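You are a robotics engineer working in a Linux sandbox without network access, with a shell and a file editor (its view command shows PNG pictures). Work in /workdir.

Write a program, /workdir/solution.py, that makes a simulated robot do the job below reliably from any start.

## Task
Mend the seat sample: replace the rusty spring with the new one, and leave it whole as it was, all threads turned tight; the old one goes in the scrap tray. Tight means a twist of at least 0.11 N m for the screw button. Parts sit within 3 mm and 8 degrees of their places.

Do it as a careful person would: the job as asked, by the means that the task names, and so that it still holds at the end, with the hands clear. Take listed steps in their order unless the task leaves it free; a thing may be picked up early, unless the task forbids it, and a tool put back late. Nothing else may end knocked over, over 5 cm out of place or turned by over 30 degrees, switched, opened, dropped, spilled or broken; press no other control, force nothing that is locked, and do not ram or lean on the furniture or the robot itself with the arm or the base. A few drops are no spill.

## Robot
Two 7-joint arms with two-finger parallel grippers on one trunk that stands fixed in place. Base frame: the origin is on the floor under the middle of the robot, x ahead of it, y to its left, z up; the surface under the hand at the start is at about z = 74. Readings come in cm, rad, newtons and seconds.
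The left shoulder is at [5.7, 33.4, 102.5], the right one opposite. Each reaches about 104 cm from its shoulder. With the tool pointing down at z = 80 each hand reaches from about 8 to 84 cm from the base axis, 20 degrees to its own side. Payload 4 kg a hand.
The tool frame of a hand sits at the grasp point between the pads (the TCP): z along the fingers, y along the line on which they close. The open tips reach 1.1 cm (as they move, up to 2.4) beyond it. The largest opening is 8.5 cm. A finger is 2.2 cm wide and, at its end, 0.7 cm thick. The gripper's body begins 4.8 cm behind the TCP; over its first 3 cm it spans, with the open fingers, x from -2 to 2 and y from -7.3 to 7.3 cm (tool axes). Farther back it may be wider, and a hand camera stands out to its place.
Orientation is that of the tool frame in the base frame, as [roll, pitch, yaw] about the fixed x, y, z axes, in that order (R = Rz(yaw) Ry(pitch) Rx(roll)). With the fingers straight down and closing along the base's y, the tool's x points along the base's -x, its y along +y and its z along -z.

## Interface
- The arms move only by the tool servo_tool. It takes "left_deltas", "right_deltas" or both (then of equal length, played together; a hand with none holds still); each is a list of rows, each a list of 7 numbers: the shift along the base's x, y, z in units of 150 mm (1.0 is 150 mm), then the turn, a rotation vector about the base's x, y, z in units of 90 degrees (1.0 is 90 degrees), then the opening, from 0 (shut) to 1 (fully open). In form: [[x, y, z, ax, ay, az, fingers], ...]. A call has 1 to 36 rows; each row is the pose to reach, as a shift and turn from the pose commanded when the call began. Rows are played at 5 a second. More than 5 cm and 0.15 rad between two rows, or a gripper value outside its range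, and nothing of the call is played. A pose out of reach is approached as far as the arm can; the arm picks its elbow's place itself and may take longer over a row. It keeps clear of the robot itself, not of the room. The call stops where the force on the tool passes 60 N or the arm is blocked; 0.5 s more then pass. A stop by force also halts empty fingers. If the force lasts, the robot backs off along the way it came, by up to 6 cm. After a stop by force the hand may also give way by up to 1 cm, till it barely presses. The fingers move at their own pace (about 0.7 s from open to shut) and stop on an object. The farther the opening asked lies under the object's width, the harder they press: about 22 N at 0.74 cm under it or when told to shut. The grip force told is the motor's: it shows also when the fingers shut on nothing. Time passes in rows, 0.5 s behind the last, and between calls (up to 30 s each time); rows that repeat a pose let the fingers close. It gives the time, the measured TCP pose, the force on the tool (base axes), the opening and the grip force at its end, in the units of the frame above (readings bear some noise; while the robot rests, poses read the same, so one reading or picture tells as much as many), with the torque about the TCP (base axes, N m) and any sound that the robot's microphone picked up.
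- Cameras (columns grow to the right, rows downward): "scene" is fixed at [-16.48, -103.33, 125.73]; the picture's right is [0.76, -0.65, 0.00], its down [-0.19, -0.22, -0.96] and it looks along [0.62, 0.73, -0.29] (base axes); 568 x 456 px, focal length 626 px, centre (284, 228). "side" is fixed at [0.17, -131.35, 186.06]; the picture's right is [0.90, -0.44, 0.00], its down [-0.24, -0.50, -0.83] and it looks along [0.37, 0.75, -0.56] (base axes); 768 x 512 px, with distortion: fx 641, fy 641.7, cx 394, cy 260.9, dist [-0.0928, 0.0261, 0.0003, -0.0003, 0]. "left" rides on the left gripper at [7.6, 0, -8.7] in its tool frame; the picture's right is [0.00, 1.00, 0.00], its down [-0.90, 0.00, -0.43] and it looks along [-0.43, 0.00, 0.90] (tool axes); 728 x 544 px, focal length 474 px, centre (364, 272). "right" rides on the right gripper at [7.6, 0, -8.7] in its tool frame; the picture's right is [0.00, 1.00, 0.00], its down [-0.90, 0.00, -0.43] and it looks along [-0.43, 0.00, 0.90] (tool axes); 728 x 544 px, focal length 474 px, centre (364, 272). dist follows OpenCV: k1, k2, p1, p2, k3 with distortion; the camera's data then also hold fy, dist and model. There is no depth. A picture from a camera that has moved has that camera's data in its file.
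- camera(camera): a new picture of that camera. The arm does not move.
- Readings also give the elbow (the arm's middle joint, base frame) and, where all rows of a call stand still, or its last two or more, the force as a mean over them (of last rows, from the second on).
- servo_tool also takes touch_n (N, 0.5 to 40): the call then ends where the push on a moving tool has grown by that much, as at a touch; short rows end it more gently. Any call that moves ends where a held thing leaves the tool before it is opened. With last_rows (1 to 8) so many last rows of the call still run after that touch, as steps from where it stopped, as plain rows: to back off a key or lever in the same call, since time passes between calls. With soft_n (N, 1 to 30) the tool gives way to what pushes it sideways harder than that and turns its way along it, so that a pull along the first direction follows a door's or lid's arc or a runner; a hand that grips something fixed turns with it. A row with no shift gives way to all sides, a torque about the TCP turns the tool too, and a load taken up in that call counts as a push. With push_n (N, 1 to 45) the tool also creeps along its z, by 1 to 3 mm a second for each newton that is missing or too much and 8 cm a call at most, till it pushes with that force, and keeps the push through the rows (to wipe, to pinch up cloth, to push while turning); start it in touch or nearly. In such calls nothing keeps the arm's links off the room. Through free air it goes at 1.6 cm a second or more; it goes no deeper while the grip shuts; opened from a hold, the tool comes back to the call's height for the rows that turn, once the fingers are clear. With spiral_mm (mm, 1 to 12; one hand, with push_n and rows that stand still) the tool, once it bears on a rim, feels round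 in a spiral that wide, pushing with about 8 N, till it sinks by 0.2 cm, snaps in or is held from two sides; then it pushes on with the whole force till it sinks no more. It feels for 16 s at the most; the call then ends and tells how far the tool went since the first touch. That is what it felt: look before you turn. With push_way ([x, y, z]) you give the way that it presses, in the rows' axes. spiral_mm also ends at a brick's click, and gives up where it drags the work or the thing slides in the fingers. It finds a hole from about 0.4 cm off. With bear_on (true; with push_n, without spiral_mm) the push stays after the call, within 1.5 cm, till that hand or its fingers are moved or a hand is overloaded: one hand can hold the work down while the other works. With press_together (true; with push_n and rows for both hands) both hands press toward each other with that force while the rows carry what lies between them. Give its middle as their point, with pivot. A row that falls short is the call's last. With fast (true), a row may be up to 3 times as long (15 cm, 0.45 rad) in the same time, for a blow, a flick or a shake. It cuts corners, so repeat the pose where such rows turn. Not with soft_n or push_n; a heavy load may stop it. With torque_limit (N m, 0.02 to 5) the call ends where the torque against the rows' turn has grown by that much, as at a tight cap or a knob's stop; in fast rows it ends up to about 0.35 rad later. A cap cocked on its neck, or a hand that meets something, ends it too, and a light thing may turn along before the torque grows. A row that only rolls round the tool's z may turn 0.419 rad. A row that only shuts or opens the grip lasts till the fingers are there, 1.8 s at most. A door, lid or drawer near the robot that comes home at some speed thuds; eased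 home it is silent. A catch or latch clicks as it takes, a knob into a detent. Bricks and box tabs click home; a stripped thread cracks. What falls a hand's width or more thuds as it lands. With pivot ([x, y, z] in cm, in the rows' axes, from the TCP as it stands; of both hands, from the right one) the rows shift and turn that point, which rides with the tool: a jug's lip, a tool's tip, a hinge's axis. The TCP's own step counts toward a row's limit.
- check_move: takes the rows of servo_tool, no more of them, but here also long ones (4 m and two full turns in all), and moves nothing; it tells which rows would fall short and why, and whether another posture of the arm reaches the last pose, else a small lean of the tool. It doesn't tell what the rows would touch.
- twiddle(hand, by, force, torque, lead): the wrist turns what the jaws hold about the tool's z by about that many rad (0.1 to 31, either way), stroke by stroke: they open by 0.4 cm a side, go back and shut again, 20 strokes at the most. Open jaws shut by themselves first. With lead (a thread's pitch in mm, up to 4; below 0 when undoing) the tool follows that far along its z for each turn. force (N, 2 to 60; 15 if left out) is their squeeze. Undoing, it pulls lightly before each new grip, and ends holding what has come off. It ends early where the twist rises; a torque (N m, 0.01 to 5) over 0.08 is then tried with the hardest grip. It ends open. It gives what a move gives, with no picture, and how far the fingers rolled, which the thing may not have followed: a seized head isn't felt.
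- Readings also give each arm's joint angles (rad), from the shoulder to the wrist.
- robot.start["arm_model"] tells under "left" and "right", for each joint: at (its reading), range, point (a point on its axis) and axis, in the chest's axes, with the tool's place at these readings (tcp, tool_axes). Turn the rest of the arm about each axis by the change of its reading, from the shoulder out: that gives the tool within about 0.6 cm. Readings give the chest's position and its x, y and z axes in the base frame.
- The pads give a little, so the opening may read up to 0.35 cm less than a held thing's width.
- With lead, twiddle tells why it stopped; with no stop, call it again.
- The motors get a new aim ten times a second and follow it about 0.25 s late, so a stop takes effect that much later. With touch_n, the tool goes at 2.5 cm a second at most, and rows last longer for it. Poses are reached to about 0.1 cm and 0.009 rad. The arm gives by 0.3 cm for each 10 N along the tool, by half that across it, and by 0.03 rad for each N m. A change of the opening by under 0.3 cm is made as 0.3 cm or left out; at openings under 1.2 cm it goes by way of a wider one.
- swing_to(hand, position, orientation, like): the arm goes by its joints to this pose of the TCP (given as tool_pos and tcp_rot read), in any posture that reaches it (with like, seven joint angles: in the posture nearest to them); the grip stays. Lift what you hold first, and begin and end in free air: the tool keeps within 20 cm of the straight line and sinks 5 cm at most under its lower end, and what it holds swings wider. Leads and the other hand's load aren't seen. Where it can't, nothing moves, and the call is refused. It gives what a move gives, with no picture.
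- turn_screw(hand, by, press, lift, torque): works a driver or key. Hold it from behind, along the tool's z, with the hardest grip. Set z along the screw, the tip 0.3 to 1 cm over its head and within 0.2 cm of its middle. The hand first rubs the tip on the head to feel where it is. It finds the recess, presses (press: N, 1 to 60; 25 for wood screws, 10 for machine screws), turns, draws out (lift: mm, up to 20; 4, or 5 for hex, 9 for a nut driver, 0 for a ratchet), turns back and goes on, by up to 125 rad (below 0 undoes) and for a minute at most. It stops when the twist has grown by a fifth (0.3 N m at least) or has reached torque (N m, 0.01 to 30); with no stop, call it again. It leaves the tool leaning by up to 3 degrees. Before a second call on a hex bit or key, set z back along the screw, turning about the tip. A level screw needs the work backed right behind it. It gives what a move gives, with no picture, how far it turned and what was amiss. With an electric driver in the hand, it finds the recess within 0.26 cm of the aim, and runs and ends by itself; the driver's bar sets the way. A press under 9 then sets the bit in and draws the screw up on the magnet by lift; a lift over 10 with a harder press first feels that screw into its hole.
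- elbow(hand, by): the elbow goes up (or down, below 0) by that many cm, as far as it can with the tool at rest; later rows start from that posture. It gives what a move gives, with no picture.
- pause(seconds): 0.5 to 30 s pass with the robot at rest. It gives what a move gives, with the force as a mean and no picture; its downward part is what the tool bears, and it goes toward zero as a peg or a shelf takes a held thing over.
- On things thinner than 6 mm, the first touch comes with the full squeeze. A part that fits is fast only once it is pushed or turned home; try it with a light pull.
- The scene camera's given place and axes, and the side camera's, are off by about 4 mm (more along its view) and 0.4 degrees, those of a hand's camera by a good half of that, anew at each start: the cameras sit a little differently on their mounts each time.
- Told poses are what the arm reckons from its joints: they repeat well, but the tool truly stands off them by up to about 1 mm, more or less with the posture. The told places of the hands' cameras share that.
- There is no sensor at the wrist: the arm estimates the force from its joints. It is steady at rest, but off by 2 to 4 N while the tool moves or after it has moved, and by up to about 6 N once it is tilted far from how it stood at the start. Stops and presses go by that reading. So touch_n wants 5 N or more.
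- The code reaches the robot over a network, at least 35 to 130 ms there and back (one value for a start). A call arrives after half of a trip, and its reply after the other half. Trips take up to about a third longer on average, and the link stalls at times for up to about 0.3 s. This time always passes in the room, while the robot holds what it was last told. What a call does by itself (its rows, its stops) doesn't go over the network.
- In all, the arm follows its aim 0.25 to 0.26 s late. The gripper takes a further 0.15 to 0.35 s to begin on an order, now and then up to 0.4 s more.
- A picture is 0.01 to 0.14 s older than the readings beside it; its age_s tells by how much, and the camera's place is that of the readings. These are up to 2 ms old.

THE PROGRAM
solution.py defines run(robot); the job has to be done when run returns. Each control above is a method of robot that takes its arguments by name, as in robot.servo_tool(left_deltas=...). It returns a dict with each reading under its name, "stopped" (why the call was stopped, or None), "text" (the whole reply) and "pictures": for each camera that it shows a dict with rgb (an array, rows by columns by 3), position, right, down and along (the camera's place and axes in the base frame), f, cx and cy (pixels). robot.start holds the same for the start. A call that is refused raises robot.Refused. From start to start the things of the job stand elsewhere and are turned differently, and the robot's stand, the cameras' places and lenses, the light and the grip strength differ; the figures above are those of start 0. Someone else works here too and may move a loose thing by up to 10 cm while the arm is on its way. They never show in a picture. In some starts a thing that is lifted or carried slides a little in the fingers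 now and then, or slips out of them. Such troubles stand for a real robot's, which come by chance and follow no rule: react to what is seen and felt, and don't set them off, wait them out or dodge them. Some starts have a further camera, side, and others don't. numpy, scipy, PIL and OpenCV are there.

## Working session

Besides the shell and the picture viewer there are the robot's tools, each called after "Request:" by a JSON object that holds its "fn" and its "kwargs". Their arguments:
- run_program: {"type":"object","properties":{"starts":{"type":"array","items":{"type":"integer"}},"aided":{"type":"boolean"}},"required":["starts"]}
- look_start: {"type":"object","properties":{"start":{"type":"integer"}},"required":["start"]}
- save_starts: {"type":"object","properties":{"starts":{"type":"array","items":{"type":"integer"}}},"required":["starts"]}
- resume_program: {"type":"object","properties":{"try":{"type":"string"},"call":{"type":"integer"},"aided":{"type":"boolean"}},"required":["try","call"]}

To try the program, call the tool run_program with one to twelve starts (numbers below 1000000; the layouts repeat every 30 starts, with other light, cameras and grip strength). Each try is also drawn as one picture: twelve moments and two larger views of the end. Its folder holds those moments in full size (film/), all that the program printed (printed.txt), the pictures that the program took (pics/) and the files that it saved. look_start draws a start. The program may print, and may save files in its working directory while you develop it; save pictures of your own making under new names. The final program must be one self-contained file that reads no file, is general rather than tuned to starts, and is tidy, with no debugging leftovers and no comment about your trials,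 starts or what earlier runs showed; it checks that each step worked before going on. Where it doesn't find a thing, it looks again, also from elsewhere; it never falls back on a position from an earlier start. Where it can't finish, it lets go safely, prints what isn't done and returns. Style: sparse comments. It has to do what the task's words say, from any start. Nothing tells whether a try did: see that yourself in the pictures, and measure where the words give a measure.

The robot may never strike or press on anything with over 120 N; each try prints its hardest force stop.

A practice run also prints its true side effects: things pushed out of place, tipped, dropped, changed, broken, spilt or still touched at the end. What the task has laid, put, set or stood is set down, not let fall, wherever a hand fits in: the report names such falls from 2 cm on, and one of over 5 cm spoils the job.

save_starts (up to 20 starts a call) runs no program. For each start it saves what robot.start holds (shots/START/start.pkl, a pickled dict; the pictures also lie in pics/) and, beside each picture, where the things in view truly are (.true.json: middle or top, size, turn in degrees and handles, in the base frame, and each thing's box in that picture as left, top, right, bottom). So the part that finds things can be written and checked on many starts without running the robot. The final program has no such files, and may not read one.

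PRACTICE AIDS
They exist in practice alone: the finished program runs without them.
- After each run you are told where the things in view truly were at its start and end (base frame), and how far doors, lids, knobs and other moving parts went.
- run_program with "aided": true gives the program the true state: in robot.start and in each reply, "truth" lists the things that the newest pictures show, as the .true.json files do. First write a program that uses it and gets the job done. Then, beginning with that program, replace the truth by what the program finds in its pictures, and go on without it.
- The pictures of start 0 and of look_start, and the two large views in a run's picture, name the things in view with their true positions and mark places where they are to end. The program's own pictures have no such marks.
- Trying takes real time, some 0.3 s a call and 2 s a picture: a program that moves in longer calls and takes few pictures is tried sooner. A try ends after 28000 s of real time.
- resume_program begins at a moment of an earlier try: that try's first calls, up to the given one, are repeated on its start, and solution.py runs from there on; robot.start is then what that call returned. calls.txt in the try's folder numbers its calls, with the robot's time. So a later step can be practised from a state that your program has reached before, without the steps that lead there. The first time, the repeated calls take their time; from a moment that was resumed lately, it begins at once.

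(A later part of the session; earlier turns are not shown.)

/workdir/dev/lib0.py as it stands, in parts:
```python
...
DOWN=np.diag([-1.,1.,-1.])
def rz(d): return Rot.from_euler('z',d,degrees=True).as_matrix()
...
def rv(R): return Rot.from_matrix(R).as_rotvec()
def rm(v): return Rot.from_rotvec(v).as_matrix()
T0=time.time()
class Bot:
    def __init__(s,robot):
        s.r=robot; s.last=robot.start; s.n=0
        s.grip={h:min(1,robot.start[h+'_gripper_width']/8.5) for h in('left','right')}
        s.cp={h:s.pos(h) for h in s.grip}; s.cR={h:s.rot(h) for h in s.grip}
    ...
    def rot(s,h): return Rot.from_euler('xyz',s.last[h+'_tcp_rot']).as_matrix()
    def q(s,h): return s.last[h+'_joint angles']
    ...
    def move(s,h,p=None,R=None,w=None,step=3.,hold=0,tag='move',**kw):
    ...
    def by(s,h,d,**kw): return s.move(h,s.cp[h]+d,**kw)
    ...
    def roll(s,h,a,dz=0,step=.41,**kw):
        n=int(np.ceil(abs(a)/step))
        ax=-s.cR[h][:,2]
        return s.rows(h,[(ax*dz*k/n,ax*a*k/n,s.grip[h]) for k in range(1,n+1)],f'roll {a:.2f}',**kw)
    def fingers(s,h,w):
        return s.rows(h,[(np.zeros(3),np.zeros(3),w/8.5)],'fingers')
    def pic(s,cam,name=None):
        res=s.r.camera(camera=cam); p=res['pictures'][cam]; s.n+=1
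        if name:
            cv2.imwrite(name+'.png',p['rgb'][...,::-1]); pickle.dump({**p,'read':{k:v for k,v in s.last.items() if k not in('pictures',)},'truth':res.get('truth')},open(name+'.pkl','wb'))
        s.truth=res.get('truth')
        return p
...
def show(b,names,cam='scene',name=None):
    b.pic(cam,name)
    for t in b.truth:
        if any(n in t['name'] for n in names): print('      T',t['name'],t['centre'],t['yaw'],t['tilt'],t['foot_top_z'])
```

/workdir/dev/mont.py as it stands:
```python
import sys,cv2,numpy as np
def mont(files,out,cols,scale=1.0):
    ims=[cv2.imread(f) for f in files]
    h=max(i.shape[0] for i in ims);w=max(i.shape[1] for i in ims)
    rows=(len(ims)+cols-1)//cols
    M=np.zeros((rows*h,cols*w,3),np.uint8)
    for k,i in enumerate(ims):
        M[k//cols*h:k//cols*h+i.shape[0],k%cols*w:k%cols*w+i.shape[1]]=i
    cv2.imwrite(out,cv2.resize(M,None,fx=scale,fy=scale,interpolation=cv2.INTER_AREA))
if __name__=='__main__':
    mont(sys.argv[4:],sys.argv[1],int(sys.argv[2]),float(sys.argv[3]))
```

Request:
{"fn": "run_program", "kwargs": {"starts": [0,1], "aided": true}}

```text
start 0: the program ran to its end; ended at 97 s after 40 calls; force stops 0; side effects: seat button is still touched; picture: runs/006_start0/film.png
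truly, at the start (base frame, cm): frame block middle [60.5, 21.3, 77.9], turned -90.0 degrees; frame block middle [60.5, -4.3, 77.9], turned -90.0 degrees; seat slat middle [60.5, 8.5, 80.1], turned -90.0 degrees; spring middle [60.5, 16.6, 83.2], turned -90.0 degrees; spring middle [58.0, 32.7, 77.0], turned 35.0 degrees; spring middle [60.5, 5.8, 83.2], turned -90.0 degrees; spring middle [60.5, 0.4, 83.2], turned -90.0 degrees; edge foam block middle [60.5, 21.3, 83.2], turned -90.0 degrees; edge foam block middle [60.5, -4.3, 83.2], turned -90.0 degrees; felt pad middle [60.5, 8.5, 86.8], turned -90.0 degrees; firm foam pad middle [60.5, 8.5, 88.3], turned -90.0 degrees; soft foam pad middle [60.5, 8.5, 90.0], turned -90.0 degrees; cover pad middle [60.5, 8.5, 91.7], turned -90.0 degrees; screw button middle [60.5, 21.3, 93.4], turned -90.0 degrees; screw button middle [60.5, -4.3, 93.4], turned -90.0 degrees; rusty spring middle [60.5, 11.2, 83.2], turned -90.0 degrees
truly, at the end (base frame, cm): frame block middle [60.5, 21.3, 77.9], turned -90.0 degrees; frame block middle [60.5, -4.3, 77.9], turned -90.0 degrees; seat slat middle [60.5, 8.5, 80.1], turned -90.0 degrees; spring middle [60.5, 16.6, 83.2], turned -90.0 degrees; spring middle [58.0, 32.7, 77.0], turned 35.0 degrees; spring middle [60.5, 5.8, 83.2], turned -90.0 degrees; spring middle [60.5, 0.4, 83.2], turned -90.0 degrees; edge foam block middle [60.5, 21.3, 83.2], turned -90.0 degrees; edge foam block middle [60.5, -4.3, 83.2], turned -90.0 degrees; felt pad middle [60.5, 8.5, 86.8], turned -90.0 degrees; firm foam pad middle [60.5, 8.5, 88.3], turned -90.0 degrees; soft foam pad middle [60.5, 8.5, 90.0], turned -90.0 degrees; cover pad middle [60.5, 8.5, 91.7], turned -90.0 degrees; screw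 button middle [60.4, 21.3, 98.3], turned -45.0 degrees; screw button middle [60.5, -4.3, 93.4], turned -90.0 degrees; rusty spring middle [60.5, 11.2, 83.2], turned -90.0 degrees
=[0.6 0.2 0.5] er=[ 0. -1.  1.] q7=-1.646 F=[0.8, 0.1, 0.5] T=[0.2, 0.01, 0.07] w=3.09 gf=17.0 
#22[56.1|81] fingers p=[60.47, 21.29, 95.64] e=[ 0.1 -0.   0.2] er=[ 0. -1.  2.] q7=-1.648 F=[0.1, -0.6, 0.8] T=[0.11, 0.01, -0.06] w=4.24 gf=0.0 
refused row 1 steps farther than a row can; nothing moved
#23[61.5|84] roll -5.49 p=[60.49, 21.33, 95.63] e=[0.3 0.4 0.1] er=[-5.  2. -1.] q7=2.639 F=[-0.9, 0.4, 0.0] T=[-0.07, -0.27, 0.08] w=4.24 gf=0.0 
#24[62.7|85] fingers p=[60.48, 21.37, 95.68] e=[0.2 0.8 0.6] er=[-1.  1.  1.] q7=2.637 F=[1.9, 1.2, 0.3] T=[0.03, -0.09, 0.02] w=3.09 gf=17.0 
#25[68.1|97] roll 5.49 p=[60.5, 21.33, 95.79] e=[0.4 0.4 0.8] er=[2. 1. 7.] q7=-1.653 F=[1.1, 2.3, 1.0] T=[0.29, -0.01, 0.04] w=3.09 gf=17.0 
#26[69.2|98] fingers p=[60.48, 21.28, 95.69] e=[ 0.2 -0.1 -0.2] er=[ 2.  0. -2.] q7=-1.646 F=[1.5, -1.0, -0.5] T=[0.05, 0.23, 0.12] w=4.24 gf=0.1 
#27[74.5|101] roll -5.49 p=[60.45, 21.32, 95.69] e=[-0.1  0.3 -0.2] er=[-4. -1. -3.] q7=2.639 F=[0.2, -0.2, 0.6] T=[0.04, 0.04, 0.02] w=4.24 gf=0.0 
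#28[76.2|104] fingers p=[60.53, 21.34, 95.75] e=[0.7 0.5 0.4] er=[ 1. -2.  1.] q7=2.637 F=[1.9, 0.8, 0.2] T=[0.03, -0.02, 0.03] w=3.09 gf=16.4 
#29[81.5|116] roll 5.49 p=[60.52, 21.29, 95.86] e=[ 0.6 -0.   0.7] er=[-1. -2. -0.] q7=-1.646 F=[1.3, 0.5, 0.2] T=[0.02, 0.2, 0.0] w=3.09 gf=16.9 
#30[82.7|118] fingers p=[60.52, 21.29, 95.86] e=[ 0.6 -0.   0.7] er=[-1. -2. -0.] q7=-1.646 F=[1.3, -0.1, 0.0] T=[0.01, 0.2, 0.02] w=4.24 gf=0.1 
refused row 1 steps farther than a row can; nothing moved
#31[87.9|120] roll -5.49 p=[60.48, 21.32, 95.86] e=[0.2 0.3 0.7] er=[-6. -1. -2.] q7=2.653 F=[0.5, 0.5, 0.5] T=[-0.14, 0.02, 0.16] w=4.24 gf=0.1 
#32[89.3|122] fingers p=[60.5, 21.38, 95.83] e=[0.4 0.9 0.4] er=[-4. -2. -1.] q7=2.651 F=[2.5, 1.2, 0.8] T=[0.01, 0.09, 0.12] w=3.09 gf=17.1 
#33[94.5|134] roll 5.50 p=[60.51, 21.26, 96.0] e=[ 0.5 -0.3  1.2] er=[ 1. -3. -4.] q7=-1.616 F=[1.2, 0.2, 0.0] T=[0.14, 0.05, 0.04] w=3.09 gf=17.1 
#34[95.6|137] pull 6.12 p=[60.49, 21.29, 96.19] e=[ 0.3 -0.   0.1] er=[-2. -0. -2.] q7=-1.62 F=[1.0, 0.1, 0.1] T=[-0.04, 0.24, 0.03] w=3.09 gf=17.3 
      T screw button [60.5, 21.3, 94.3] -45.0 0 [93.4, 95.2]
      T screw button [60.5, -4.3, 93.4] -90.0 0 [92.6, 94.3]
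#36[96.7|139] move p=[60.45, 21.29, 100.18] e=[-0.1 -0.  -0. ] er=[-2. -0. -2.] q7=-1.662 F=[1.5, -0.2, 0.0] T=[0.04, 0.18, -0.05] w=3.09 gf=16.6 
      T screw button [60.4, 21.3, 98.3] -45.0 0 [97.4, 99.2]
      T screw button [60.5, -4.3, 93.4] -90.0 0 [92.6, 94.3]

start 1: the program ran to its end; ended at 114 s after 46 calls; force stops 0; side effects: seat button is still touched; picture: runs/006_start1/film.png
truly, at the start (base frame, cm): frame block middle [60.5, 21.3, 77.9], turned -90.0 degrees; frame block middle [60.5, -4.3, 77.9], turned -90.0 degrees; seat slat middle [60.5, 8.5, 80.1], turned -90.0 degrees; spring middle [60.5, 16.6, 83.2], turned -90.0 degrees; spring middle [43.2, 28.2, 77.0], turned -172.0 degrees; spring middle [60.5, 5.8, 83.2], turned -90.0 degrees; spring middle [60.5, 0.4, 83.2], turned -90.0 degrees; edge foam block middle [60.5, 21.3, 83.2], turned -90.0 degrees; edge foam block middle [60.5, -4.3, 83.2], turned -90.0 degrees; felt pad middle [60.5, 8.5, 86.8], turned -90.0 degrees; firm foam pad middle [60.5, 8.5, 88.3], turned -90.0 degrees; soft foam pad middle [60.5, 8.5, 90.0], turned -90.0 degrees; cover pad middle [60.5, 8.5, 91.7], turned -90.0 degrees; screw button middle [60.5, 21.3, 93.4], turned -90.0 degrees; screw button middle [60.5, -4.3, 93.4], turned -90.0 degrees; rusty spring middle [60.5, 11.2, 83.2], turned -90.0 degrees
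truly, at the end (base frame, cm): frame block middle [60.5, 21.3, 77.9], turned -90.0 degrees; frame block middle [60.5, -4.3, 77.9], turned -90.0 degrees; seat slat middle [60.5, 8.5, 80.1], turned -90.0 degrees; spring middle [60.5, 16.6, 83.2], turned -90.0 degrees; spring middle [43.2, 28.2, 77.0], turned -172.0 degrees; spring middle [60.5, 5.8, 83.2], turned -90.0 degrees; spring middle [60.5, 0.4, 83.2], turned -90.0 degrees; edge foam block middle [60.5, 21.3, 83.2], turned -90.0 degrees; edge foam block middle [60.5, -4.3, 83.2], turned -90.0 degrees; felt pad middle [60.5, 8.5, 86.8], turned -90.0 degrees; firm foam pad middle [60.5, 8.5, 88.3], turned -90.0 degrees; soft foam pad middle [60.5, 8.5, 90.0], turned -90.0 degrees; cover pad middle [60.5, 8.5, 91.7], turned -90.0 degrees; screw button middle [60.5, 21.3, 98.4], turned -165.0 degrees; screw button middle [60.5, -4.3, 93.4], turned -90.0 degrees; rusty spring middle [60.5, 11.2, 83.2], turned -90.0 degrees
 e=[0.4 0.2 0.5] er=[-4. -1.  0.] q7=2.464 F=[-1.5, -1.9, -0.2] T=[0.28, -0.3, -0.06] w=4.2 gf=0.1 
#28[78.1|113] fingers p=[60.51, 21.34, 95.66] e=[ 0.3 -0.1  0.1] er=[-3. -2.  2.] q7=2.464 F=[-1.4, -0.6, 0.2] T=[0.03, -0.22, -0.02] w=3.04 gf=22.3 
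#29[83.1|125] roll 5.31 p=[60.5, 21.34, 95.76] e=[ 0.2 -0.1  0.3] er=[-1. -2.  3.] q7=-1.747 F=[-0.3, -0.4, -0.8] T=[0.15, 0.08, -0.09] w=3.04 gf=22.4 
#30[84.4|127] fingers p=[60.5, 21.34, 95.77] e=[ 0.2 -0.1  0.4] er=[-1. -2.  3.] q7=-1.747 F=[0.3, -1.0, -0.9] T=[0.15, 0.12, -0.09] w=4.16 gf=0.1 
refused row 1 steps farther than a row can; nothing moved
#31[89.5|130] roll -5.31 p=[60.5, 21.38, 95.79] e=[0.2 0.3 0.6] er=[-3.  4. -4.] q7=2.429 F=[-0.6, -1.4, -0.2] T=[0.28, -0.11, 0.0] w=4.16 gf=0.1 
#32[91.3|132] fingers p=[60.5, 21.33, 95.75] e=[ 0.2 -0.2  0.2] er=[ 1.  2. -2.] q7=2.426 F=[0.1, -1.4, -1.1] T=[0.28, 0.05, 0.03] w=3.08 gf=22.9 
#33[96.4|145] roll 5.28 p=[60.49, 21.35, 95.81] e=[ 0.1  0.  -0.1] er=[-2. -1. -1.] q7=-1.67 F=[-1.3, -0.6, 0.2] T=[0.24, -0.01, -0.08] w=3.08 gf=21.7 
#34[97.7|147] pull 5.95 p=[60.49, 21.35, 95.82] e=[ 0.1  0.  -3. ] er=[-2. -1. -3.] q7=-1.67 F=[-0.6, -0.9, -7.3] T=[0.23, -0.08, -0.04] w=3.08 gf=22.0 
#35[98.5|149] move p=[60.49, 21.35, 95.81] e=[ 0.1  0.  -0.1] er=[-2. -1. -3.] q7=-1.67 F=[-1.6, -1.0, 0.2] T=[0.25, -0.03, -0.04] w=3.08 gf=22.3 
#36[99.7|151] fingers p=[60.5, 21.35, 95.83] e=[0.2 0.  0.1] er=[-2. -1. -3.] q7=-1.67 F=[-0.7, -1.2, -0.2] T=[0.24, -0.05, -0.08] w=4.2 gf=0.0 
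#37[104.8|154] roll -5.28 p=[60.5, 21.35, 95.79] e=[ 0.2  0.  -0.3] er=[-6. -2. -5.] q7=2.429 F=[-1.2, -0.9, -0.1] T=[0.27, -0.15, 0.06] w=4.2 gf=0.0 
#38[106.6|157] fingers p=[60.48, 21.32, 95.77] e=[-0.  -0.3 -0.5] er=[-4. -2. -4.] q7=2.428 F=[-0.5, -0.7, 0.9] T=[0.22, 0.05, -0.08] w=3.04 gf=22.2 
#39[111.7|172] roll 5.28 p=[60.51, 21.36, 95.91] e=[0.3 0.1 0.1] er=[-2. -1.  6.] q7=-1.693 F=[0.0, -1.7, -0.4] T=[0.31, -0.06, -0.04] w=3.04 gf=22.2 
#40[112.9|175] pull 6.79 p=[60.49, 21.33, 96.21] e=[ 0.1 -0.2  0.1] er=[-3.  0.  2.] q7=-1.695 F=[-0.3, -2.4, -1.2] T=[0.34, -0.02, -0.18] w=3.04 gf=22.1 
      T screw button [60.5, 21.3, 94.5] -165.0 0 [93.6, 95.4]
      T screw button [60.5, -4.3, 93.4] -90.0 0 [92.6, 94.3]
#42[114.1|177] move p=[60.46, 21.37, 100.2] e=[-0.2  0.2  0. ] er=[-3.  2.  4.] q7=-1.735 F=[-0.1, -2.2, -0.8] T=[0.47, 0.0, -0.18] w=3.04 gf=22.3 
      T screw button [60.5, 21.3, 98.4] -165.0 0 [97.5, 99.3]
      T screw button [60.5, -4.3, 93.4] -90.0 0 [92.6, 94.3]
```

```bash
cd /workdir; ls runs; cat runs/*6_start0/printed.txt; tail -3 runs/*7_start1/printed.txt
```

```text
002_start1
004_start0
005_start0
006_start0
006_start1
#1[1.8|1] move p=[39.95, -25.07, 111.95] e=[-0.5 -0.7 -0.5] er=[ 2. -2. -2.] q7=2.88 F=[0.8, 1.6, -1.4] T=[-0.11, 0.26, -0.1] w=8.53 gf=0.2 
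#2[4.1|2] move p=[60.54, 21.29, 103.99] e=[ 0.4 -0.1 -0.1] er=[1. 2. 4.] q7=2.527 F=[0.3, -0.6, 1.0] T=[0.06, 0.06, 0.07] w=4.24 gf=0.1 
#3[5.1|3] move p=[60.45, 21.3, 99.99] e=[-0.5  0.  -0.1] er=[ 2. -2.  4.] q7=2.491 F=[1.8, -1.4, -0.2] T=[0.16, 0.18, 0.07] w=4.24 gf=0.1 
#4[5.9|3] roll -0.36 p=[60.48, 21.31, 100.06] e=[-0.2  0.1  0.6] er=[-2. -1. -3.] q7=2.735 F=[-0.1, -0.6, -0.7] T=[0.01, 0.01, 0.04] w=4.24 gf=0.0 
#5[7.1|4] move p=[60.48, 21.27, 95.23] e=[-0.2 -0.3 -0.2] er=[-0. -2.  1.] q7=2.69 F=[0.4, 0.5, 0.9] T=[-0.07, 0.02, 0.21] w=4.24 gf=0.1 
#6[7.9|4] fine p=[60.56, 21.34, 95.25] e=[ 0.4  0.1 -0.2] er=[-0. -2.  1.] q7=2.693 F=[-0.1, 0.6, 0.7] T=[-0.11, -0.01, 0.09] w=4.24 gf=0.0 
#7[8.7|5] fine p=[60.49, 21.24, 95.25] e=[ 0.3 -0.5 -0.2] er=[-0. -2.  1.] q7=2.69 F=[0.0, 0.6, 0.9] T=[-0.06, 0.01, 0.03] w=4.24 gf=0.1 
#8[10.0|7] fingers p=[60.51, 21.34, 95.28] e=[0.5 0.5 0.1] er=[ 1. -2.  3.] q7=2.69 F=[1.8, 1.3, 0.8] T=[0.03, 0.03, -0.03] w=3.09 gf=17.3 
#9[15.2|20] roll 5.54 p=[60.53, 21.3, 95.38] e=[0.7 0.1 0.2] er=[-2. -3.  1.] q7=-1.639 F=[2.0, 1.0, 0.8] T=[0.17, -0.03, 0.09] w=3.09 gf=16.8 
#10[16.3|22] fingers p=[60.48, 21.26, 95.38] e=[ 0.2 -0.3  0.2] er=[-1. -2. -1.] q7=-1.639 F=[1.1, -1.7, -0.6] T=[0.3, 0.16, -0.05] w=4.24 gf=0.1 
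#11[21.7|25] roll -5.54 p=[60.49, 21.28, 95.35] e=[ 0.3 -0.1 -0.1] er=[-1.  1. -1.] q7=2.634 F=[1.3, -0.6, -0.5] T=[0.09, 0.2, 0.01] w=4.24 gf=0.0 
#12[22.9|26] fingers p=[60.52, 21.35, 95.37] e=[0.6 0.6 0.1] er=[ 1. -1.  0.] q7=2.63 F=[2.5, 0.3, 0.5] T=[0.14, 0.02, 0.01] w=3.09 gf=17.3 
#13[28.0|38] roll 5.48 p=[60.54, 21.31, 95.48] e=[0.8 0.2 0.3] er=[-1. -2.  3.] q7=-1.637 F=[2.9, 2.1, -0.3] T=[-0.02, 0.03, -0.05] w=3.09 gf=17.0 
#14[29.2|39] fingers p=[60.45, 21.22, 95.48] e=[-0.1 -0.7  0.3] er=[-2. -0.  3.] q7=-1.641 F=[0.3, -0.8, 0.0] T=[0.22, -0.01, -0.01] w=4.24 gf=0.1 
refused row 1 steps farther than a row can; nothing moved
#15[34.5|42] roll -5.48 p=[60.47, 21.33, 95.44] e=[ 0.1  0.4 -0.1] er=[-6.  0. -3.] q7=2.637 F=[0.0, -0.7, 0.0] T=[0.18, 0.01, -0.01] w=4.24 gf=0.0 
#16[36.3|45] fingers p=[60.48, 21.35, 95.45] e=[0.2 0.6 0. ] er=[-4. -1. -1.] q7=2.635 F=[3.3, 0.2, 0.7] T=[0.26, 0.11, 0.02] w=3.09 gf=17.0 
#17[41.6|57] roll 5.48 p=[60.49, 21.34, 95.56] e=[0.3 0.5 0.3] er=[-2. -1.  6.] q7=-1.649 F=[0.5, 2.6, 0.4] T=[0.07, -0.1, -0.02] w=3.09 gf=17.1 
#18[42.8|59] fingers p=[60.49, 21.27, 95.59] e=[ 0.3 -0.2  0.6] er=[-2. -0. -1.] q7=-1.644 F=[0.5, -1.2, 0.0] T=[0.17, 0.05, 0.05] w=4.24 gf=0.0 
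#19[48.0|62] roll -5.48 p=[60.51, 21.27, 95.59] e=[ 0.5 -0.2  0.6] er=[-6.  1. -4.] q7=2.641 F=[0.2, 0.2, -0.4] T=[-0.08, 0.08, 0.06] w=4.24 gf=0.0 
#20[49.7|65] fingers p=[60.51, 21.36, 95.57] e=[0.5 0.7 0.4] er=[-2. -1. -1.] q7=2.637 F=[2.3, 1.7, 0.4] T=[-0.01, 0.1, -0.06] w=3.09 gf=17.3 
#21[55.0|79] roll 5.49 p=[60.52, 21.31, 95.67] e=[0.6 0.2 0.5] er=[ 0. -1.  1.] q7=-1.646 F=[0.8, 0.1, 0.5] T=[0.2, 0.01, 0.07] w=3.09 gf=17.0 
#22[56.1|81] fingers p=[60.47, 21.29, 95.64] e=[ 0.1 -0.   0.2] er=[ 0. -1.  2.] q7=-1.648 F=[0.1, -0.6, 0.8] T=[0.11, 0.01, -0.06] w=4.24 gf=0.0 
refused row 1 steps farther than a row can; nothing moved
#23[61.5|84] roll -5.49 p=[60.49, 21.33, 95.63] e=[0.3 0.4 0.1] er=[-5.  2. -1.] q7=2.639 F=[-0.9, 0.4, 0.0] T=[-0.07, -0.27, 0.08] w=4.24 gf=0.0 
#24[62.7|85] fingers p=[60.48, 21.37, 95.68] e=[0.2 0.8 0.6] er=[-1.  1.  1.] q7=2.637 F=[1.9, 1.2, 0.3] T=[0.03, -0.09, 0.02] w=3.09 gf=17.0 
#25[68.1|97] roll 5.49 p=[60.5, 21.33, 95.79] e=[0.4 0.4 0.8] er=[2. 1. 7.] q7=-1.653 F=[1.1, 2.3, 1.0] T=[0.29, -0.01, 0.04] w=3.09 gf=17.0 
#26[69.2|98] fingers p=[60.48, 21.28, 95.69] e=[ 0.2 -0.1 -0.2] er=[ 2.  0. -2.] q7=-1.646 F=[1.5, -1.0, -0.5] T=[0.05, 0.23, 0.12] w=4.24 gf=0.1 
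#27[74.5|101] roll -5.49 p=[60.45, 21.32, 95.69] e=[-0.1  0.3 -0.2] er=[-4. -1. -3.] q7=2.639 F=[0.2, -0.2, 0.6] T=[0.04, 0.04, 0.02] w=4.24 gf=0.0 
#28[76.2|104] fingers p=[60.53, 21.34, 95.75] e=[0.7 0.5 0.4] er=[ 1. -2.  1.] q7=2.637 F=[1.9, 0.8, 0.2] T=[0.03, -0.02, 0.03] w=3.09 gf=16.4 
#29[81.5|116] roll 5.49 p=[60.52, 21.29, 95.86] e=[ 0.6 -0.   0.7] er=[-1. -2. -0.] q7=-1.646 F=[1.3, 0.5, 0.2] T=[0.02, 0.2, 0.0] w=3.09 gf=16.9 
#30[82.7|118] fingers p=[60.52, 21.29, 95.86] e=[ 0.6 -0.   0.7] er=[-1. -2. -0.] q7=-1.646 F=[1.3, -0.1, 0.0] T=[0.01, 0.2, 0.02] w=4.24 gf=0.1 
refused row 1 steps farther than a row can; nothing moved
#31[87.9|120] roll -5.49 p=[60.48, 21.32, 95.86] e=[0.2 0.3 0.7] er=[-6. -1. -2.] q7=2.653 F=[0.5, 0.5, 0.5] T=[-0.14, 0.02, 0.16] w=4.24 gf=0.1 
#32[89.3|122] fingers p=[60.5, 21.38, 95.83] e=[0.4 0.9 0.4] er=[-4. -2. -1.] q7=2.651 F=[2.5, 1.2, 0.8] T=[0.01, 0.09, 0.12] w=3.09 gf=17.1 
#33[94.5|134] roll 5.50 p=[60.51, 21.26, 96.0] e=[ 0.5 -0.3  1.2] er=[ 1. -3. -4.] q7=-1.616 F=[1.2, 0.2, 0.0] T=[0.14, 0.05, 0.04] w=3.09 gf=17.1 
#34[95.6|137] pull 6.12 p=[60.49, 21.29, 96.19] e=[ 0.3 -0.   0.1] er=[-2. -0. -2.] q7=-1.62 F=[1.0, 0.1, 0.1] T=[-0.04, 0.24, 0.03] w=3.09 gf=17.3 
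      T screw button [60.5, 21.3, 94.3] -45.0 0 [93.4, 95.2]
      T screw button [60.5, -4.3, 93.4] -90.0 0 [92.6, 94.3]
#36[96.7|139] move p=[60.45, 21.29, 100.18] e=[-0.1 -0.  -0. ] er=[-2. -0. -2.] q7=-1.662 F=[1.5, -0.2, 0.0] T=[0.04, 0.18, -0.05] w=3.09 gf=16.6 
      T screw button [60.4, 21.3, 98.3] -45.0 0 [97.4, 99.2]
      T screw button [60.5, -4.3, 93.4] -90.0 0 [92.6, 94.3]tail: cannot open 'runs/*7_start1/printed.txt' for reading: No such file or directory
```

```bash
cd /workdir; python3 - <<'E'
s=open('dev/lib0.py').read()
s=s.replace("T0=time.time()\n","T0=time.time()\nimport builtins\ndef print(*a):\n    with open('log.txt','a') as f: builtins.print(*a,file=f)\n")
open('dev/lib0.py','w').write(s)
E
cat > dev/e4.py <<'E'
def undo(b,h,xy,z):
    b.move(h,[*xy,100],w=4.2)
    b.roll(h,b.q(h)[6]-2.85)
    b.move(h,[*xy,z],step=2)
    tot=0
    for k in range(14):
        b.fingers(h,2.3)
        a=min(6.6,6.2*6.283-tot)
        b.roll(h,a,dz=a/62.8)
        tot+=a
        if tot>6.1*6.28: break
        b.fingers(h,4.2)
        b.roll(h,-a)
    b.by(h,[0,0,.3],hold=2,tag='pull %.2f'%(tot/6.283))
    show(b,['button'])
    b.by(h,[0,0,4])
def putdown(b,h,xy):
    b.move(h,[*xy,100],rz(90)@DOWN)
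    b.move(h,[*xy,78])
    b.move(h,[*xy,75.5],touch_n=5,step=.3)
    b.fingers(h,5)
    b.by(h,[0,0,6]); 
    show(b,['button'],'left','down%d'%xy[1])
    b.move(h,[*xy,100])
def run(robot):
    b=Bot(robot); h='left'; b.grip[h]=2.3/8.5
    b.cR[h]=rz(np.degrees(rv(b.rot(h)@DOWN.T)[2]))@DOWN if 0 else b.cR[h]
    b.roll(h,-2.5)
    b.pic(h,'heldbtn')
    putdown(b,h,(48,38))
    b.move(h,[60.5,21.3,100],rz(90)@DOWN,w=8.5); b.pic(h,'rod0')
    b.move(h,[60.5,19,96]); b.pic(h,'rod1')
    b.move(h,[60.5,-4.3,102],DOWN)
    undo(b,h,(60.5,-4.3),95.25)
    b.roll(h,-3)
    putdown(b,h,(48,28))
    b.move(h,[60.5,8.5,104],rz(90)@DOWN,w=8.5); b.pic(h,'rod2')
E
cat dev/lib0.py dev/e4.py > solution.py
```

```text
(no output)
```

Request:
{"fn": "resume_program", "kwargs": {"try": "006_start0", "call": 39, "aided": true}}

```text
refused: call: 1 to 37 in that try
```

```bash
cd /workdir; ls runs; cat runs/007*/log.txt | cut -c1-170
```

```text
002_start1
004_start0
005_start0
006_start0
006_start1cat: 'runs/007*/log.txt': No such file or directory
```

Request:
{"fn": "resume_program", "kwargs": {"try": "006_start0", "call": 36, "aided": true}}

```text
start 0: the program ran to its end; ended at 239 s after 52 calls; force stops 0; side effects: none; picture: runs/007_start0/film.png
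truly, at the start (base frame, cm): frame block middle [60.5, 21.3, 77.9], turned -90.0 degrees; frame block middle [60.5, -4.3, 77.9], turned -90.0 degrees; seat slat middle [60.5, 8.5, 80.1], turned -90.0 degrees; spring middle [60.5, 16.6, 83.2], turned -90.0 degrees; spring middle [58.0, 32.7, 77.0], turned 35.0 degrees; spring middle [60.5, 5.8, 83.2], turned -90.0 degrees; spring middle [60.5, 0.4, 83.2], turned -90.0 degrees; edge foam block middle [60.5, 21.3, 83.2], turned -90.0 degrees; edge foam block middle [60.5, -4.3, 83.2], turned -90.0 degrees; felt pad middle [60.5, 8.5, 86.8], turned -90.0 degrees; firm foam pad middle [60.5, 8.5, 88.3], turned -90.0 degrees; soft foam pad middle [60.5, 8.5, 90.0], turned -90.0 degrees; cover pad middle [60.5, 8.5, 91.7], turned -90.0 degrees; screw button middle [60.5, 21.3, 93.4], turned -90.0 degrees; screw button middle [60.5, -4.3, 93.4], turned -90.0 degrees; rusty spring middle [60.5, 11.2, 83.2], turned -90.0 degrees
truly, at the end (base frame, cm): frame block middle [60.5, 21.3, 77.9], turned -90.0 degrees; frame block middle [60.5, -4.3, 77.9], turned -90.0 degrees; seat slat middle [60.5, 8.5, 80.1], turned -90.0 degrees; spring middle [60.5, 16.6, 83.2], turned -90.0 degrees; spring middle [58.0, 32.7, 77.0], turned 35.0 degrees; spring middle [60.5, 5.8, 83.2], turned -90.0 degrees; spring middle [60.5, 0.4, 83.2], turned -90.0 degrees; edge foam block middle [60.5, 21.3, 83.2], turned -90.0 degrees; edge foam block middle [60.5, -4.3, 83.2], turned -90.0 degrees; felt pad middle [60.5, 8.5, 86.8], turned -90.0 degrees; firm foam pad middle [60.5, 8.5, 88.3], turned -90.0 degrees; soft foam pad middle [60.5, 8.5, 90.0], turned -90.0 degrees; cover pad middle [60.5, 8.5, 91.7], turned -90.0 degrees; screw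 button middle [50.1, 32.3, 74.9], turned 131.0 degrees; screw button middle [47.9, 28.0, 74.9], turned 120.0 degrees; rusty spring middle [60.5, 11.2, 83.2], turned -90.0 degrees
```

```bash
cd /workdir; ls runs; cat runs/00[78]*/log.txt | cut -c1-170
```

```text
002_start1
004_start0
005_start0
006_start0
006_start1
007_start0
#1[98.9|201] roll -2.50 p=[60.51, 21.35, 100.19] e=[ 0.2  0.5 -0.3] er=[-4.  4.  1.] q7=-0.021 F=[0.8, -0.3, -0.2] T=[0.09, 0.09, 0.04] w=3.09 gf=17.1 
#3[101.0|204] move p=[53.04, 30.81, 100.07] e=[ 50.4 -71.9   0.7] er=[  3.  -3. 429.] q7=0.653 F=[0.8, -1.4, 0.0] T=[0.21, 0.05, 0.08] w=3.09 gf=17.2 stopped in row 7 (le
      the left upper arm leant on something, up to 29 N | stops so far: 1 | stopped in row 7 (left hand): the arm was blocked (upper arm on something outside); the comman
#4[103.0|206] move p=[52.08, 30.96, 95.92] e=[ 40.8 -70.4 179.2] er=[ 14. -15. -33.] q7=0.667 F=[-0.7, -1.0, -1.1] T=[0.2, -0.12, 0.04] w=3.09 gf=17.1 stopped in row 4 (l
      the left upper arm leant on something, up to 82 N | hardest press of base, trunk or arm so far: 79 N | stops so far: 2 | stopped in row 4 (left hand): the arm was b
#5[107.6|209] move p=[50.98, 32.67, 90.05] e=[ 29.8 -53.3 145.5] er=[ 16. -26. -17.] q7=0.672 F=[1.2, -1.3, 0.1] T=[0.11, 0.23, 0.07] w=3.09 gf=17.3 stopped in row 14 (le
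      the left upper arm leant on something, up to 71 N | hardest press of base, trunk or arm so far: 79 N | stops so far: 3 | stopped in row 14 (left hand): the arm was 
#6[108.8|209] fingers p=[50.99, 32.67, 90.07] e=[0.1 0.  0.2] er=[0. 0. 0.] q7=0.672 F=[1.0, -1.1, 0.2] T=[0.08, 0.21, 0.04] w=5.04 gf=0.1 
      heard: thud | hardest press of base, trunk or arm so far: 79 N | stops so far: 3
#7[109.7|210] move p=[50.97, 32.68, 96.1] e=[-0.1  0.1  0.5] er=[-1. -4. -0.] q7=0.75 F=[1.9, 0.6, 0.8] T=[-0.1, 0.36, 0.05] w=5.04 gf=0.0 
      hardest press of base, trunk or arm so far: 79 N | stops so far: 3
      T screw button [50.1, 32.3, 74.9] 131.0 0 [74.0, 75.8]
      T screw button [60.5, -4.3, 93.4] -90.0 0 [92.6, 94.3]
#9[111.2|212] move p=[47.97, 38.02, 100.01] e=[-0.3  0.2  0.1] er=[-1. -2. -0.] q7=0.941 F=[1.7, -1.8, 0.1] T=[0.25, 0.28, 0.04] w=5.04 gf=0.1 
      hardest press of base, trunk or arm so far: 79 N | stops so far: 3
#10[113.2|213] move p=[60.46, 21.31, 99.92] e=[-0.4  0.1 -0.8] er=[2. 2. 2.] q7=0.998 F=[-0.2, 0.1, -1.0] T=[-0.07, -0.06, 0.04] w=8.53 gf=0.1 
      hardest press of base, trunk or arm so far: 79 N | stops so far: 3
#12[114.3|215] move p=[60.5, 19.02, 95.96] e=[ 0.   0.2 -0.4] er=[2. 1. 4.] q7=0.937 F=[0.3, -1.1, 1.5] T=[0.12, -0.03, 0.11] w=8.53 gf=0.1 
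      hardest press of base, trunk or arm so far: 79 N | stops so far: 3
#14[117.5|217] move p=[60.51, -4.28, 101.96] e=[ 0.1  0.2 -0.4] er=[2. 0. 1.] q7=2.409 F=[0.8, -0.6, 0.3] T=[0.09, 0.12, 0.05] w=8.53 gf=0.0 
      hardest press of base, trunk or arm so far: 79 N | stops so far: 3
#15[119.1|218] move p=[60.49, -4.29, 100.04] e=[-0.1  0.1  0.4] er=[-2. -2. -0.] q7=2.351 F=[0.9, -1.3, -0.9] T=[0.18, 0.14, 0.01] w=4.24 gf=0.1 
      hardest press of base, trunk or arm so far: 79 N | stops so far: 3
#16[120.2|219] roll -0.50 p=[60.51, -4.32, 99.99] e=[ 0.1 -0.2 -0.1] er=[-4. -0. -3.] q7=2.834 F=[0.9, 0.0, -0.8] T=[0.03, 0.18, 0.09] w=4.24 gf=0.1 
      hardest press of base, trunk or arm so far: 79 N | stops so far: 3
#17[121.3|220] move p=[60.53, -4.25, 95.17] e=[ 0.3  0.5 -0.8] er=[-1.  1.  1.] q7=2.752 F=[-0.3, -0.3, 0.5] T=[0.03, -0.06, 0.11] w=4.24 gf=0.1 
      hardest press of base, trunk or arm so far: 79 N | stops so far: 3
#18[122.5|222] fingers p=[60.52, -4.25, 95.3] e=[0.2 0.5 0.5] er=[-0.  0.  1.] q7=2.752 F=[1.4, 0.5, 1.8] T=[0.06, 0.06, 0.02] w=3.04 gf=17.2 
      hardest press of base, trunk or arm so far: 79 N | stops so far: 3
#19[130.6|261] roll 6.60 p=[60.48, -4.27, 95.41] e=[-0.2  0.3  0.5] er=[  -2.   -4. -114.] q7=-3.061 F=[4.5, -0.4, 2.9] T=[0.06, 0.05, 0.0] w=3.09 gf=17.0 
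      left hand out of reach, approached as far as the arm can: row 17 (row 17: joint 7 at its end (1 is at the shoulder); short by 0.1 cm and 0.122 rad) | hardest press 
#20[132.2|266] fingers p=[60.47, -4.27, 95.39] e=[-0.1  0.  -0.2] er=[0. 1. 3.] q7=-3.067 F=[-0.4, -0.2, -0.2] T=[-0.09, 0.02, 0.06] w=4.24 gf=0.2 
      hardest press of base, trunk or arm so far: 79 N | stops so far: 3
#21[138.9|270] roll -6.60 p=[60.39, -4.32, 95.27] e=[-0.9 -0.5 -1.4] er=[ 3. -2. -6.] q7=2.843 F=[2.1, -1.4, -0.4] T=[0.27, 0.3, 0.05] w=4.24 gf=0.1 
      hardest press of base, trunk or arm so far: 79 N | stops so far: 3
#22[140.9|276] fingers p=[60.47, -4.2, 95.32] e=[-0.1  0.7 -0.9] er=[ 5. -2. -4.] q7=2.843 F=[2.5, 0.0, 0.3] T=[0.38, -0.08, 0.05] w=3.09 gf=21.6 
      hardest press of base, trunk or arm so far: 79 N | stops so far: 3
#23[148.4|313] roll 6.60 p=[60.47, -4.24, 95.45] e=[-0.1  0.3 -0.7] er=[ 7. -1.  0.] q7=-3.067 F=[2.0, 2.1, -0.1] T=[0.19, -0.15, 0.04] w=3.09 gf=21.5 
      hardest press of base, trunk or arm so far: 79 N | stops so far: 3
#24[150.0|317] fingers p=[60.46, -4.27, 95.46] e=[-0.2 -0.  -0.6] er=[ 7. -1.  2.] q7=-3.07 F=[-0.2, -0.2, -0.2] T=[0.0, 0.06, 0.04] w=4.2 gf=0.0 
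      hardest press of base, trunk or arm so far: 79 N | stops so far: 3
#25[156.7|321] roll -6.60 p=[60.39, -4.31, 95.38] e=[-0.9 -0.4 -1.4] er=[ 1. -2. -8.] q7=2.857 F=[1.0, -0.1, 0.3] T=[-0.03, 0.17, 0.05] w=4.2 gf=0.0 
      hardest press of base, trunk or arm so far: 79 N | stops so far: 3
#26[157.9|323] fingers p=[60.46, -4.21, 95.49] e=[-0.2  0.6 -0.3] er=[ 4. -4. -4.] q7=2.857 F=[1.6, 1.5, 2.8] T=[0.02, 0.1, 0.09] w=3.09 gf=17.0 
      hardest press of base, trunk or arm so far: 79 N | stops so far: 3
#27[165.6|352] roll 6.60 p=[60.47, -4.25, 95.6] e=[-0.1  0.2 -0.2] er=[ 5. -2. -5.] q7=-3.063 F=[3.3, 2.2, 2.8] T=[0.06, 0.28, 0.01] w=3.09 gf=17.0 
      hardest press of base, trunk or arm so far: 79 N | stops so far: 3
#28[167.6|359] fingers p=[60.47, -4.25, 95.59] e=[-0.1  0.2 -0.3] er=[ 5. -2. -4.] q7=-3.063 F=[0.5, -0.8, -0.6] T=[0.11, 0.13, 0.05] w=4.24 gf=0.1 
      hardest press of base, trunk or arm so far: 79 N | stops so far: 3
#29[174.3|363] roll -6.60 p=[60.43, -4.28, 95.55] e=[-0.5 -0.1 -0.7] er=[ 2. -0. -4.] q7=2.848 F=[0.4, -1.2, -0.3] T=[0.14, -0.02, 0.15] w=4.24 gf=0.0 
      hardest press of base, trunk or arm so far: 79 N | stops so far: 3
#30[176.1|369] fingers p=[60.48, -4.23, 95.57] e=[ 0.   0.4 -0.5] er=[ 3. -3. -1.] q7=2.847 F=[2.1, 1.5, 0.0] T=[0.03, 0.0, 0.15] w=3.09 gf=21.5 
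      hardest press of base, trunk or arm so far: 79 N | stops so far: 3
#31[184.2|411] roll 6.60 p=[60.47, -4.24, 95.67] e=[-0.1  0.3 -0.6] er=[ 5. -2. -2.] q7=-3.065 F=[4.3, 1.6, -1.4] T=[-0.13, 0.01, 0.13] w=3.09 gf=21.0 
      hardest press of base, trunk or arm so far: 79 N | stops so far: 3
#32[186.2|417] fingers p=[60.47, -4.26, 95.69] e=[-0.1  0.1 -0.4] er=[ 5. -2.  0.] q7=-3.067 F=[0.4, -1.7, -0.4] T=[0.28, 0.0, 0.15] w=4.2 gf=0.0 
      hardest press of base, trunk or arm so far: 79 N | stops so far: 3
#33[192.9|422] roll -6.60 p=[60.44, -4.26, 95.58] e=[-0.4  0.1 -1.5] er=[ 4. -1. -4.] q7=2.85 F=[0.6, -1.2, 0.4] T=[0.16, 0.07, 0.01] w=4.2 gf=0.1 
      hardest press of base, trunk or arm so far: 79 N | stops so far: 3
#34[194.8|428] fingers p=[60.48, -4.2, 95.67] e=[ 0.   0.7 -0.6] er=[ 4. -3. -1.] q7=2.847 F=[2.5, 0.5, -0.2] T=[0.16, 0.1, -0.03] w=3.04 gf=21.8 
      hardest press of base, trunk or arm so far: 79 N | stops so far: 3
#35[202.8|473] roll 6.60 p=[60.45, -4.28, 95.8] e=[-0.3 -0.1 -0.3] er=[ 7. -3.  0.] q7=-3.068 F=[5.4, 1.1, -0.3] T=[0.12, 0.22, -0.05] w=3.04 gf=21.1 
      hardest press of base, trunk or arm so far: 79 N | stops so far: 3
#36[204.8|479] fingers p=[60.45, -4.29, 95.82] e=[-0.3 -0.2 -0.1] er=[ 7. -3.  0.] q7=-3.07 F=[2.2, -1.1, -0.3] T=[0.18, 0.3, 0.03] w=4.24 gf=0.0 
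      hardest press of base, trunk or arm so far: 79 N | stops so far: 3
#37[211.6|484] roll -6.60 p=[60.41, -4.33, 95.79] e=[-0.7 -0.6 -0.4] er=[ 1. -2. -6.] q7=2.854 F=[0.8, -1.0, -0.6] T=[-0.05, 0.09, 0.12] w=4.24 gf=0.0 
      hardest press of base, trunk or arm so far: 79 N | stops so far: 3
#38[213.3|490] fingers p=[60.47, -4.24, 95.79] e=[-0.1  0.3 -0.4] er=[ 3. -3. -2.] q7=2.852 F=[1.6, 0.6, 0.6] T=[0.05, -0.08, 0.05] w=3.04 gf=17.2 
      hardest press of base, trunk or arm so far: 79 N | stops so far: 3
#39[219.6|523] roll 5.95 p=[60.46, -4.27, 95.89] e=[-0.2 -0.  -0.4] er=[ 4. -4. -1.] q7=-2.531 F=[2.8, 2.4, -0.1] T=[0.17, 0.07, 0.01] w=3.04 gf=17.1 
      hardest press of base, trunk or arm so far: 79 N | stops so far: 3
#40[220.7|527] pull 6.20 p=[60.38, -4.39, 96.16] e=[-1.  -1.2 -0.7] er=[ 3. -4. -6.] q7=-2.529 F=[0.2, -0.2, -0.2] T=[-0.04, -0.03, 0.08] w=3.04 gf=16.9 
      hardest press of base, trunk or arm so far: 79 N | stops so far: 3
      T screw button [50.1, 32.3, 74.9] 131.0 0 [74.0, 75.8]
      T screw button [60.4, -4.4, 94.4] -24.0 1 [93.4, 95.3]
#42[221.8|530] move p=[60.38, -4.22, 100.14] e=[-1.   0.5 -0.9] er=[ 4. -2. -6.] q7=-2.59 F=[1.2, -1.6, -0.3] T=[0.2, 0.12, 0.05] w=3.04 gf=17.1 
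      hardest press of base, trunk or arm so far: 79 N | stops so far: 3
#43[225.2|534] roll -3.00 p=[60.4, -4.31, 100.21] e=[-0.8 -0.4 -0.2] er=[-5.  1. -6.] q7=0.113 F=[0.7, 0.1, -1.1] T=[0.01, 0.1, 0.04] w=3.04 gf=17.4 
      hardest press of base, trunk or arm so far: 79 N | stops so far: 3
#44[228.4|537] move p=[47.92, 27.99, 99.94] e=[-0.8 -0.1 -0.6] er=[-3.  0.  2.] q7=1.189 F=[0.7, -0.4, 0.2] T=[-0.03, 0.01, 0.1] w=3.04 gf=16.8 
      hardest press of base, trunk or arm so far: 79 N | stops so far: 3
#45[230.6|540] move p=[47.9, 27.92, 77.9] e=[-1.  -0.8 -1. ] er=[-4.  4. -2.] q7=0.953 F=[0.6, -0.5, -0.1] T=[-0.02, 0.14, 0.06] w=3.04 gf=17.1 
      hardest press of base, trunk or arm so far: 79 N | stops so far: 3
#46[232.4|542] move p=[47.92, 27.97, 76.69] e=[-0.8 -0.3 11.9] er=[-4.  6. -0.] q7=0.939 F=[0.5, -1.1, 1.6] T=[0.13, 0.06, 0.17] w=3.04 gf=17.4 stopped in row 6 (left han
      hardest press of base, trunk or arm so far: 79 N | stops so far: 3 | stopped in row 6 (left hand): the force on the tool changed by as much as was asked; the comman
#47[233.6|543] fingers p=[47.92, 27.97, 76.69] e=[0. 0. 0.] er=[0. 0. 0.] q7=0.939 F=[0.5, -1.2, 1.0] T=[0.14, 0.05, 0.17] w=5.04 gf=0.0 
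      hardest press of base, trunk or arm so far: 79 N | stops so far: 3
#48[234.5|544] move p=[47.92, 27.99, 82.71] e=[0.  0.2 0.2] er=[-0. -2.  0.] q7=1.014 F=[0.8, -0.4, -0.1] T=[0.07, 0.16, 0.04] w=5.04 gf=0.1 
      hardest press of base, trunk or arm so far: 79 N | stops so far: 3
      T screw button [50.1, 32.3, 74.9] 131.0 0 [74.0, 75.8]
      T screw button [47.9, 28.0, 74.9] 120.0 0 [74.0, 75.8]
#50[236.6|546] move p=[47.97, 27.98, 100.05] e=[-0.3 -0.2  0.5] er=[-0. -2.  0.] q7=1.199 F=[0.6, -1.6, -1.0] T=[0.19, 0.1, -0.03] w=5.04 gf=0.1 
      hardest press of base, trunk or arm so far: 79 N | stops so far: 3
#51[238.7|548] move p=[60.55, 8.49, 103.99] e=[ 0.5 -0.1 -0.1] er=[ 5.  4. -0.] q7=0.955 F=[0.3, -0.4, 0.4] T=[-0.01, 0.15, -0.02] w=8.53 gf=0.0 
      hardest press of base, trunk or arm so far: 79 N | stops so far: 3
```

```bash
cd /workdir/runs/007_start0; grep -m1 'upper arm leant' log.txt; python3 - <<'E'
import pickle
for n in ('heldbtn','down38','rod0','down28'):
    r=pickle.load(open(n+'.pkl','rb'))['read']; print(n,r['left_elbow'],r['left_joint angles'])
E
ls film; python3 ../../dev/mont.py /tmp/m1.png 2 1 heldbtn.png rod1.png rod2.png down28.png
```

```text
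      the left upper arm leant on something, up to 29 N | stops so far: 1 | stopped in row 7 (left hand): the arm was blocked (upper arm on something outside); the commanded pose is now the measured one
heldbtn [33.79, 37.59, 133.69] [-0.14, 0.745, -0.761, 1.084, 0.48, 1.484, -0.021]
down38 [23.29, 44.01, 139.21] [-0.531, 0.52, -0.846, 1.648, 0.471, 1.134, 0.75]
rod0 [34.39, 38.71, 133.02] [-0.173, 0.771, -0.86, 1.096, 0.559, 1.496, 0.998]
down28 [29.91, 40.2, 136.41] [-0.265, 0.642, -0.557, 1.88, 0.475, 0.756, 1.014]
00_0s.png
01_22s.png
02_35s.png
03_55s.png
04_74s.png
05_94s.png
06_108s.png
07_131s.png
08_157s.png
09_184s.png
10_212s.png
11_239s.png
```

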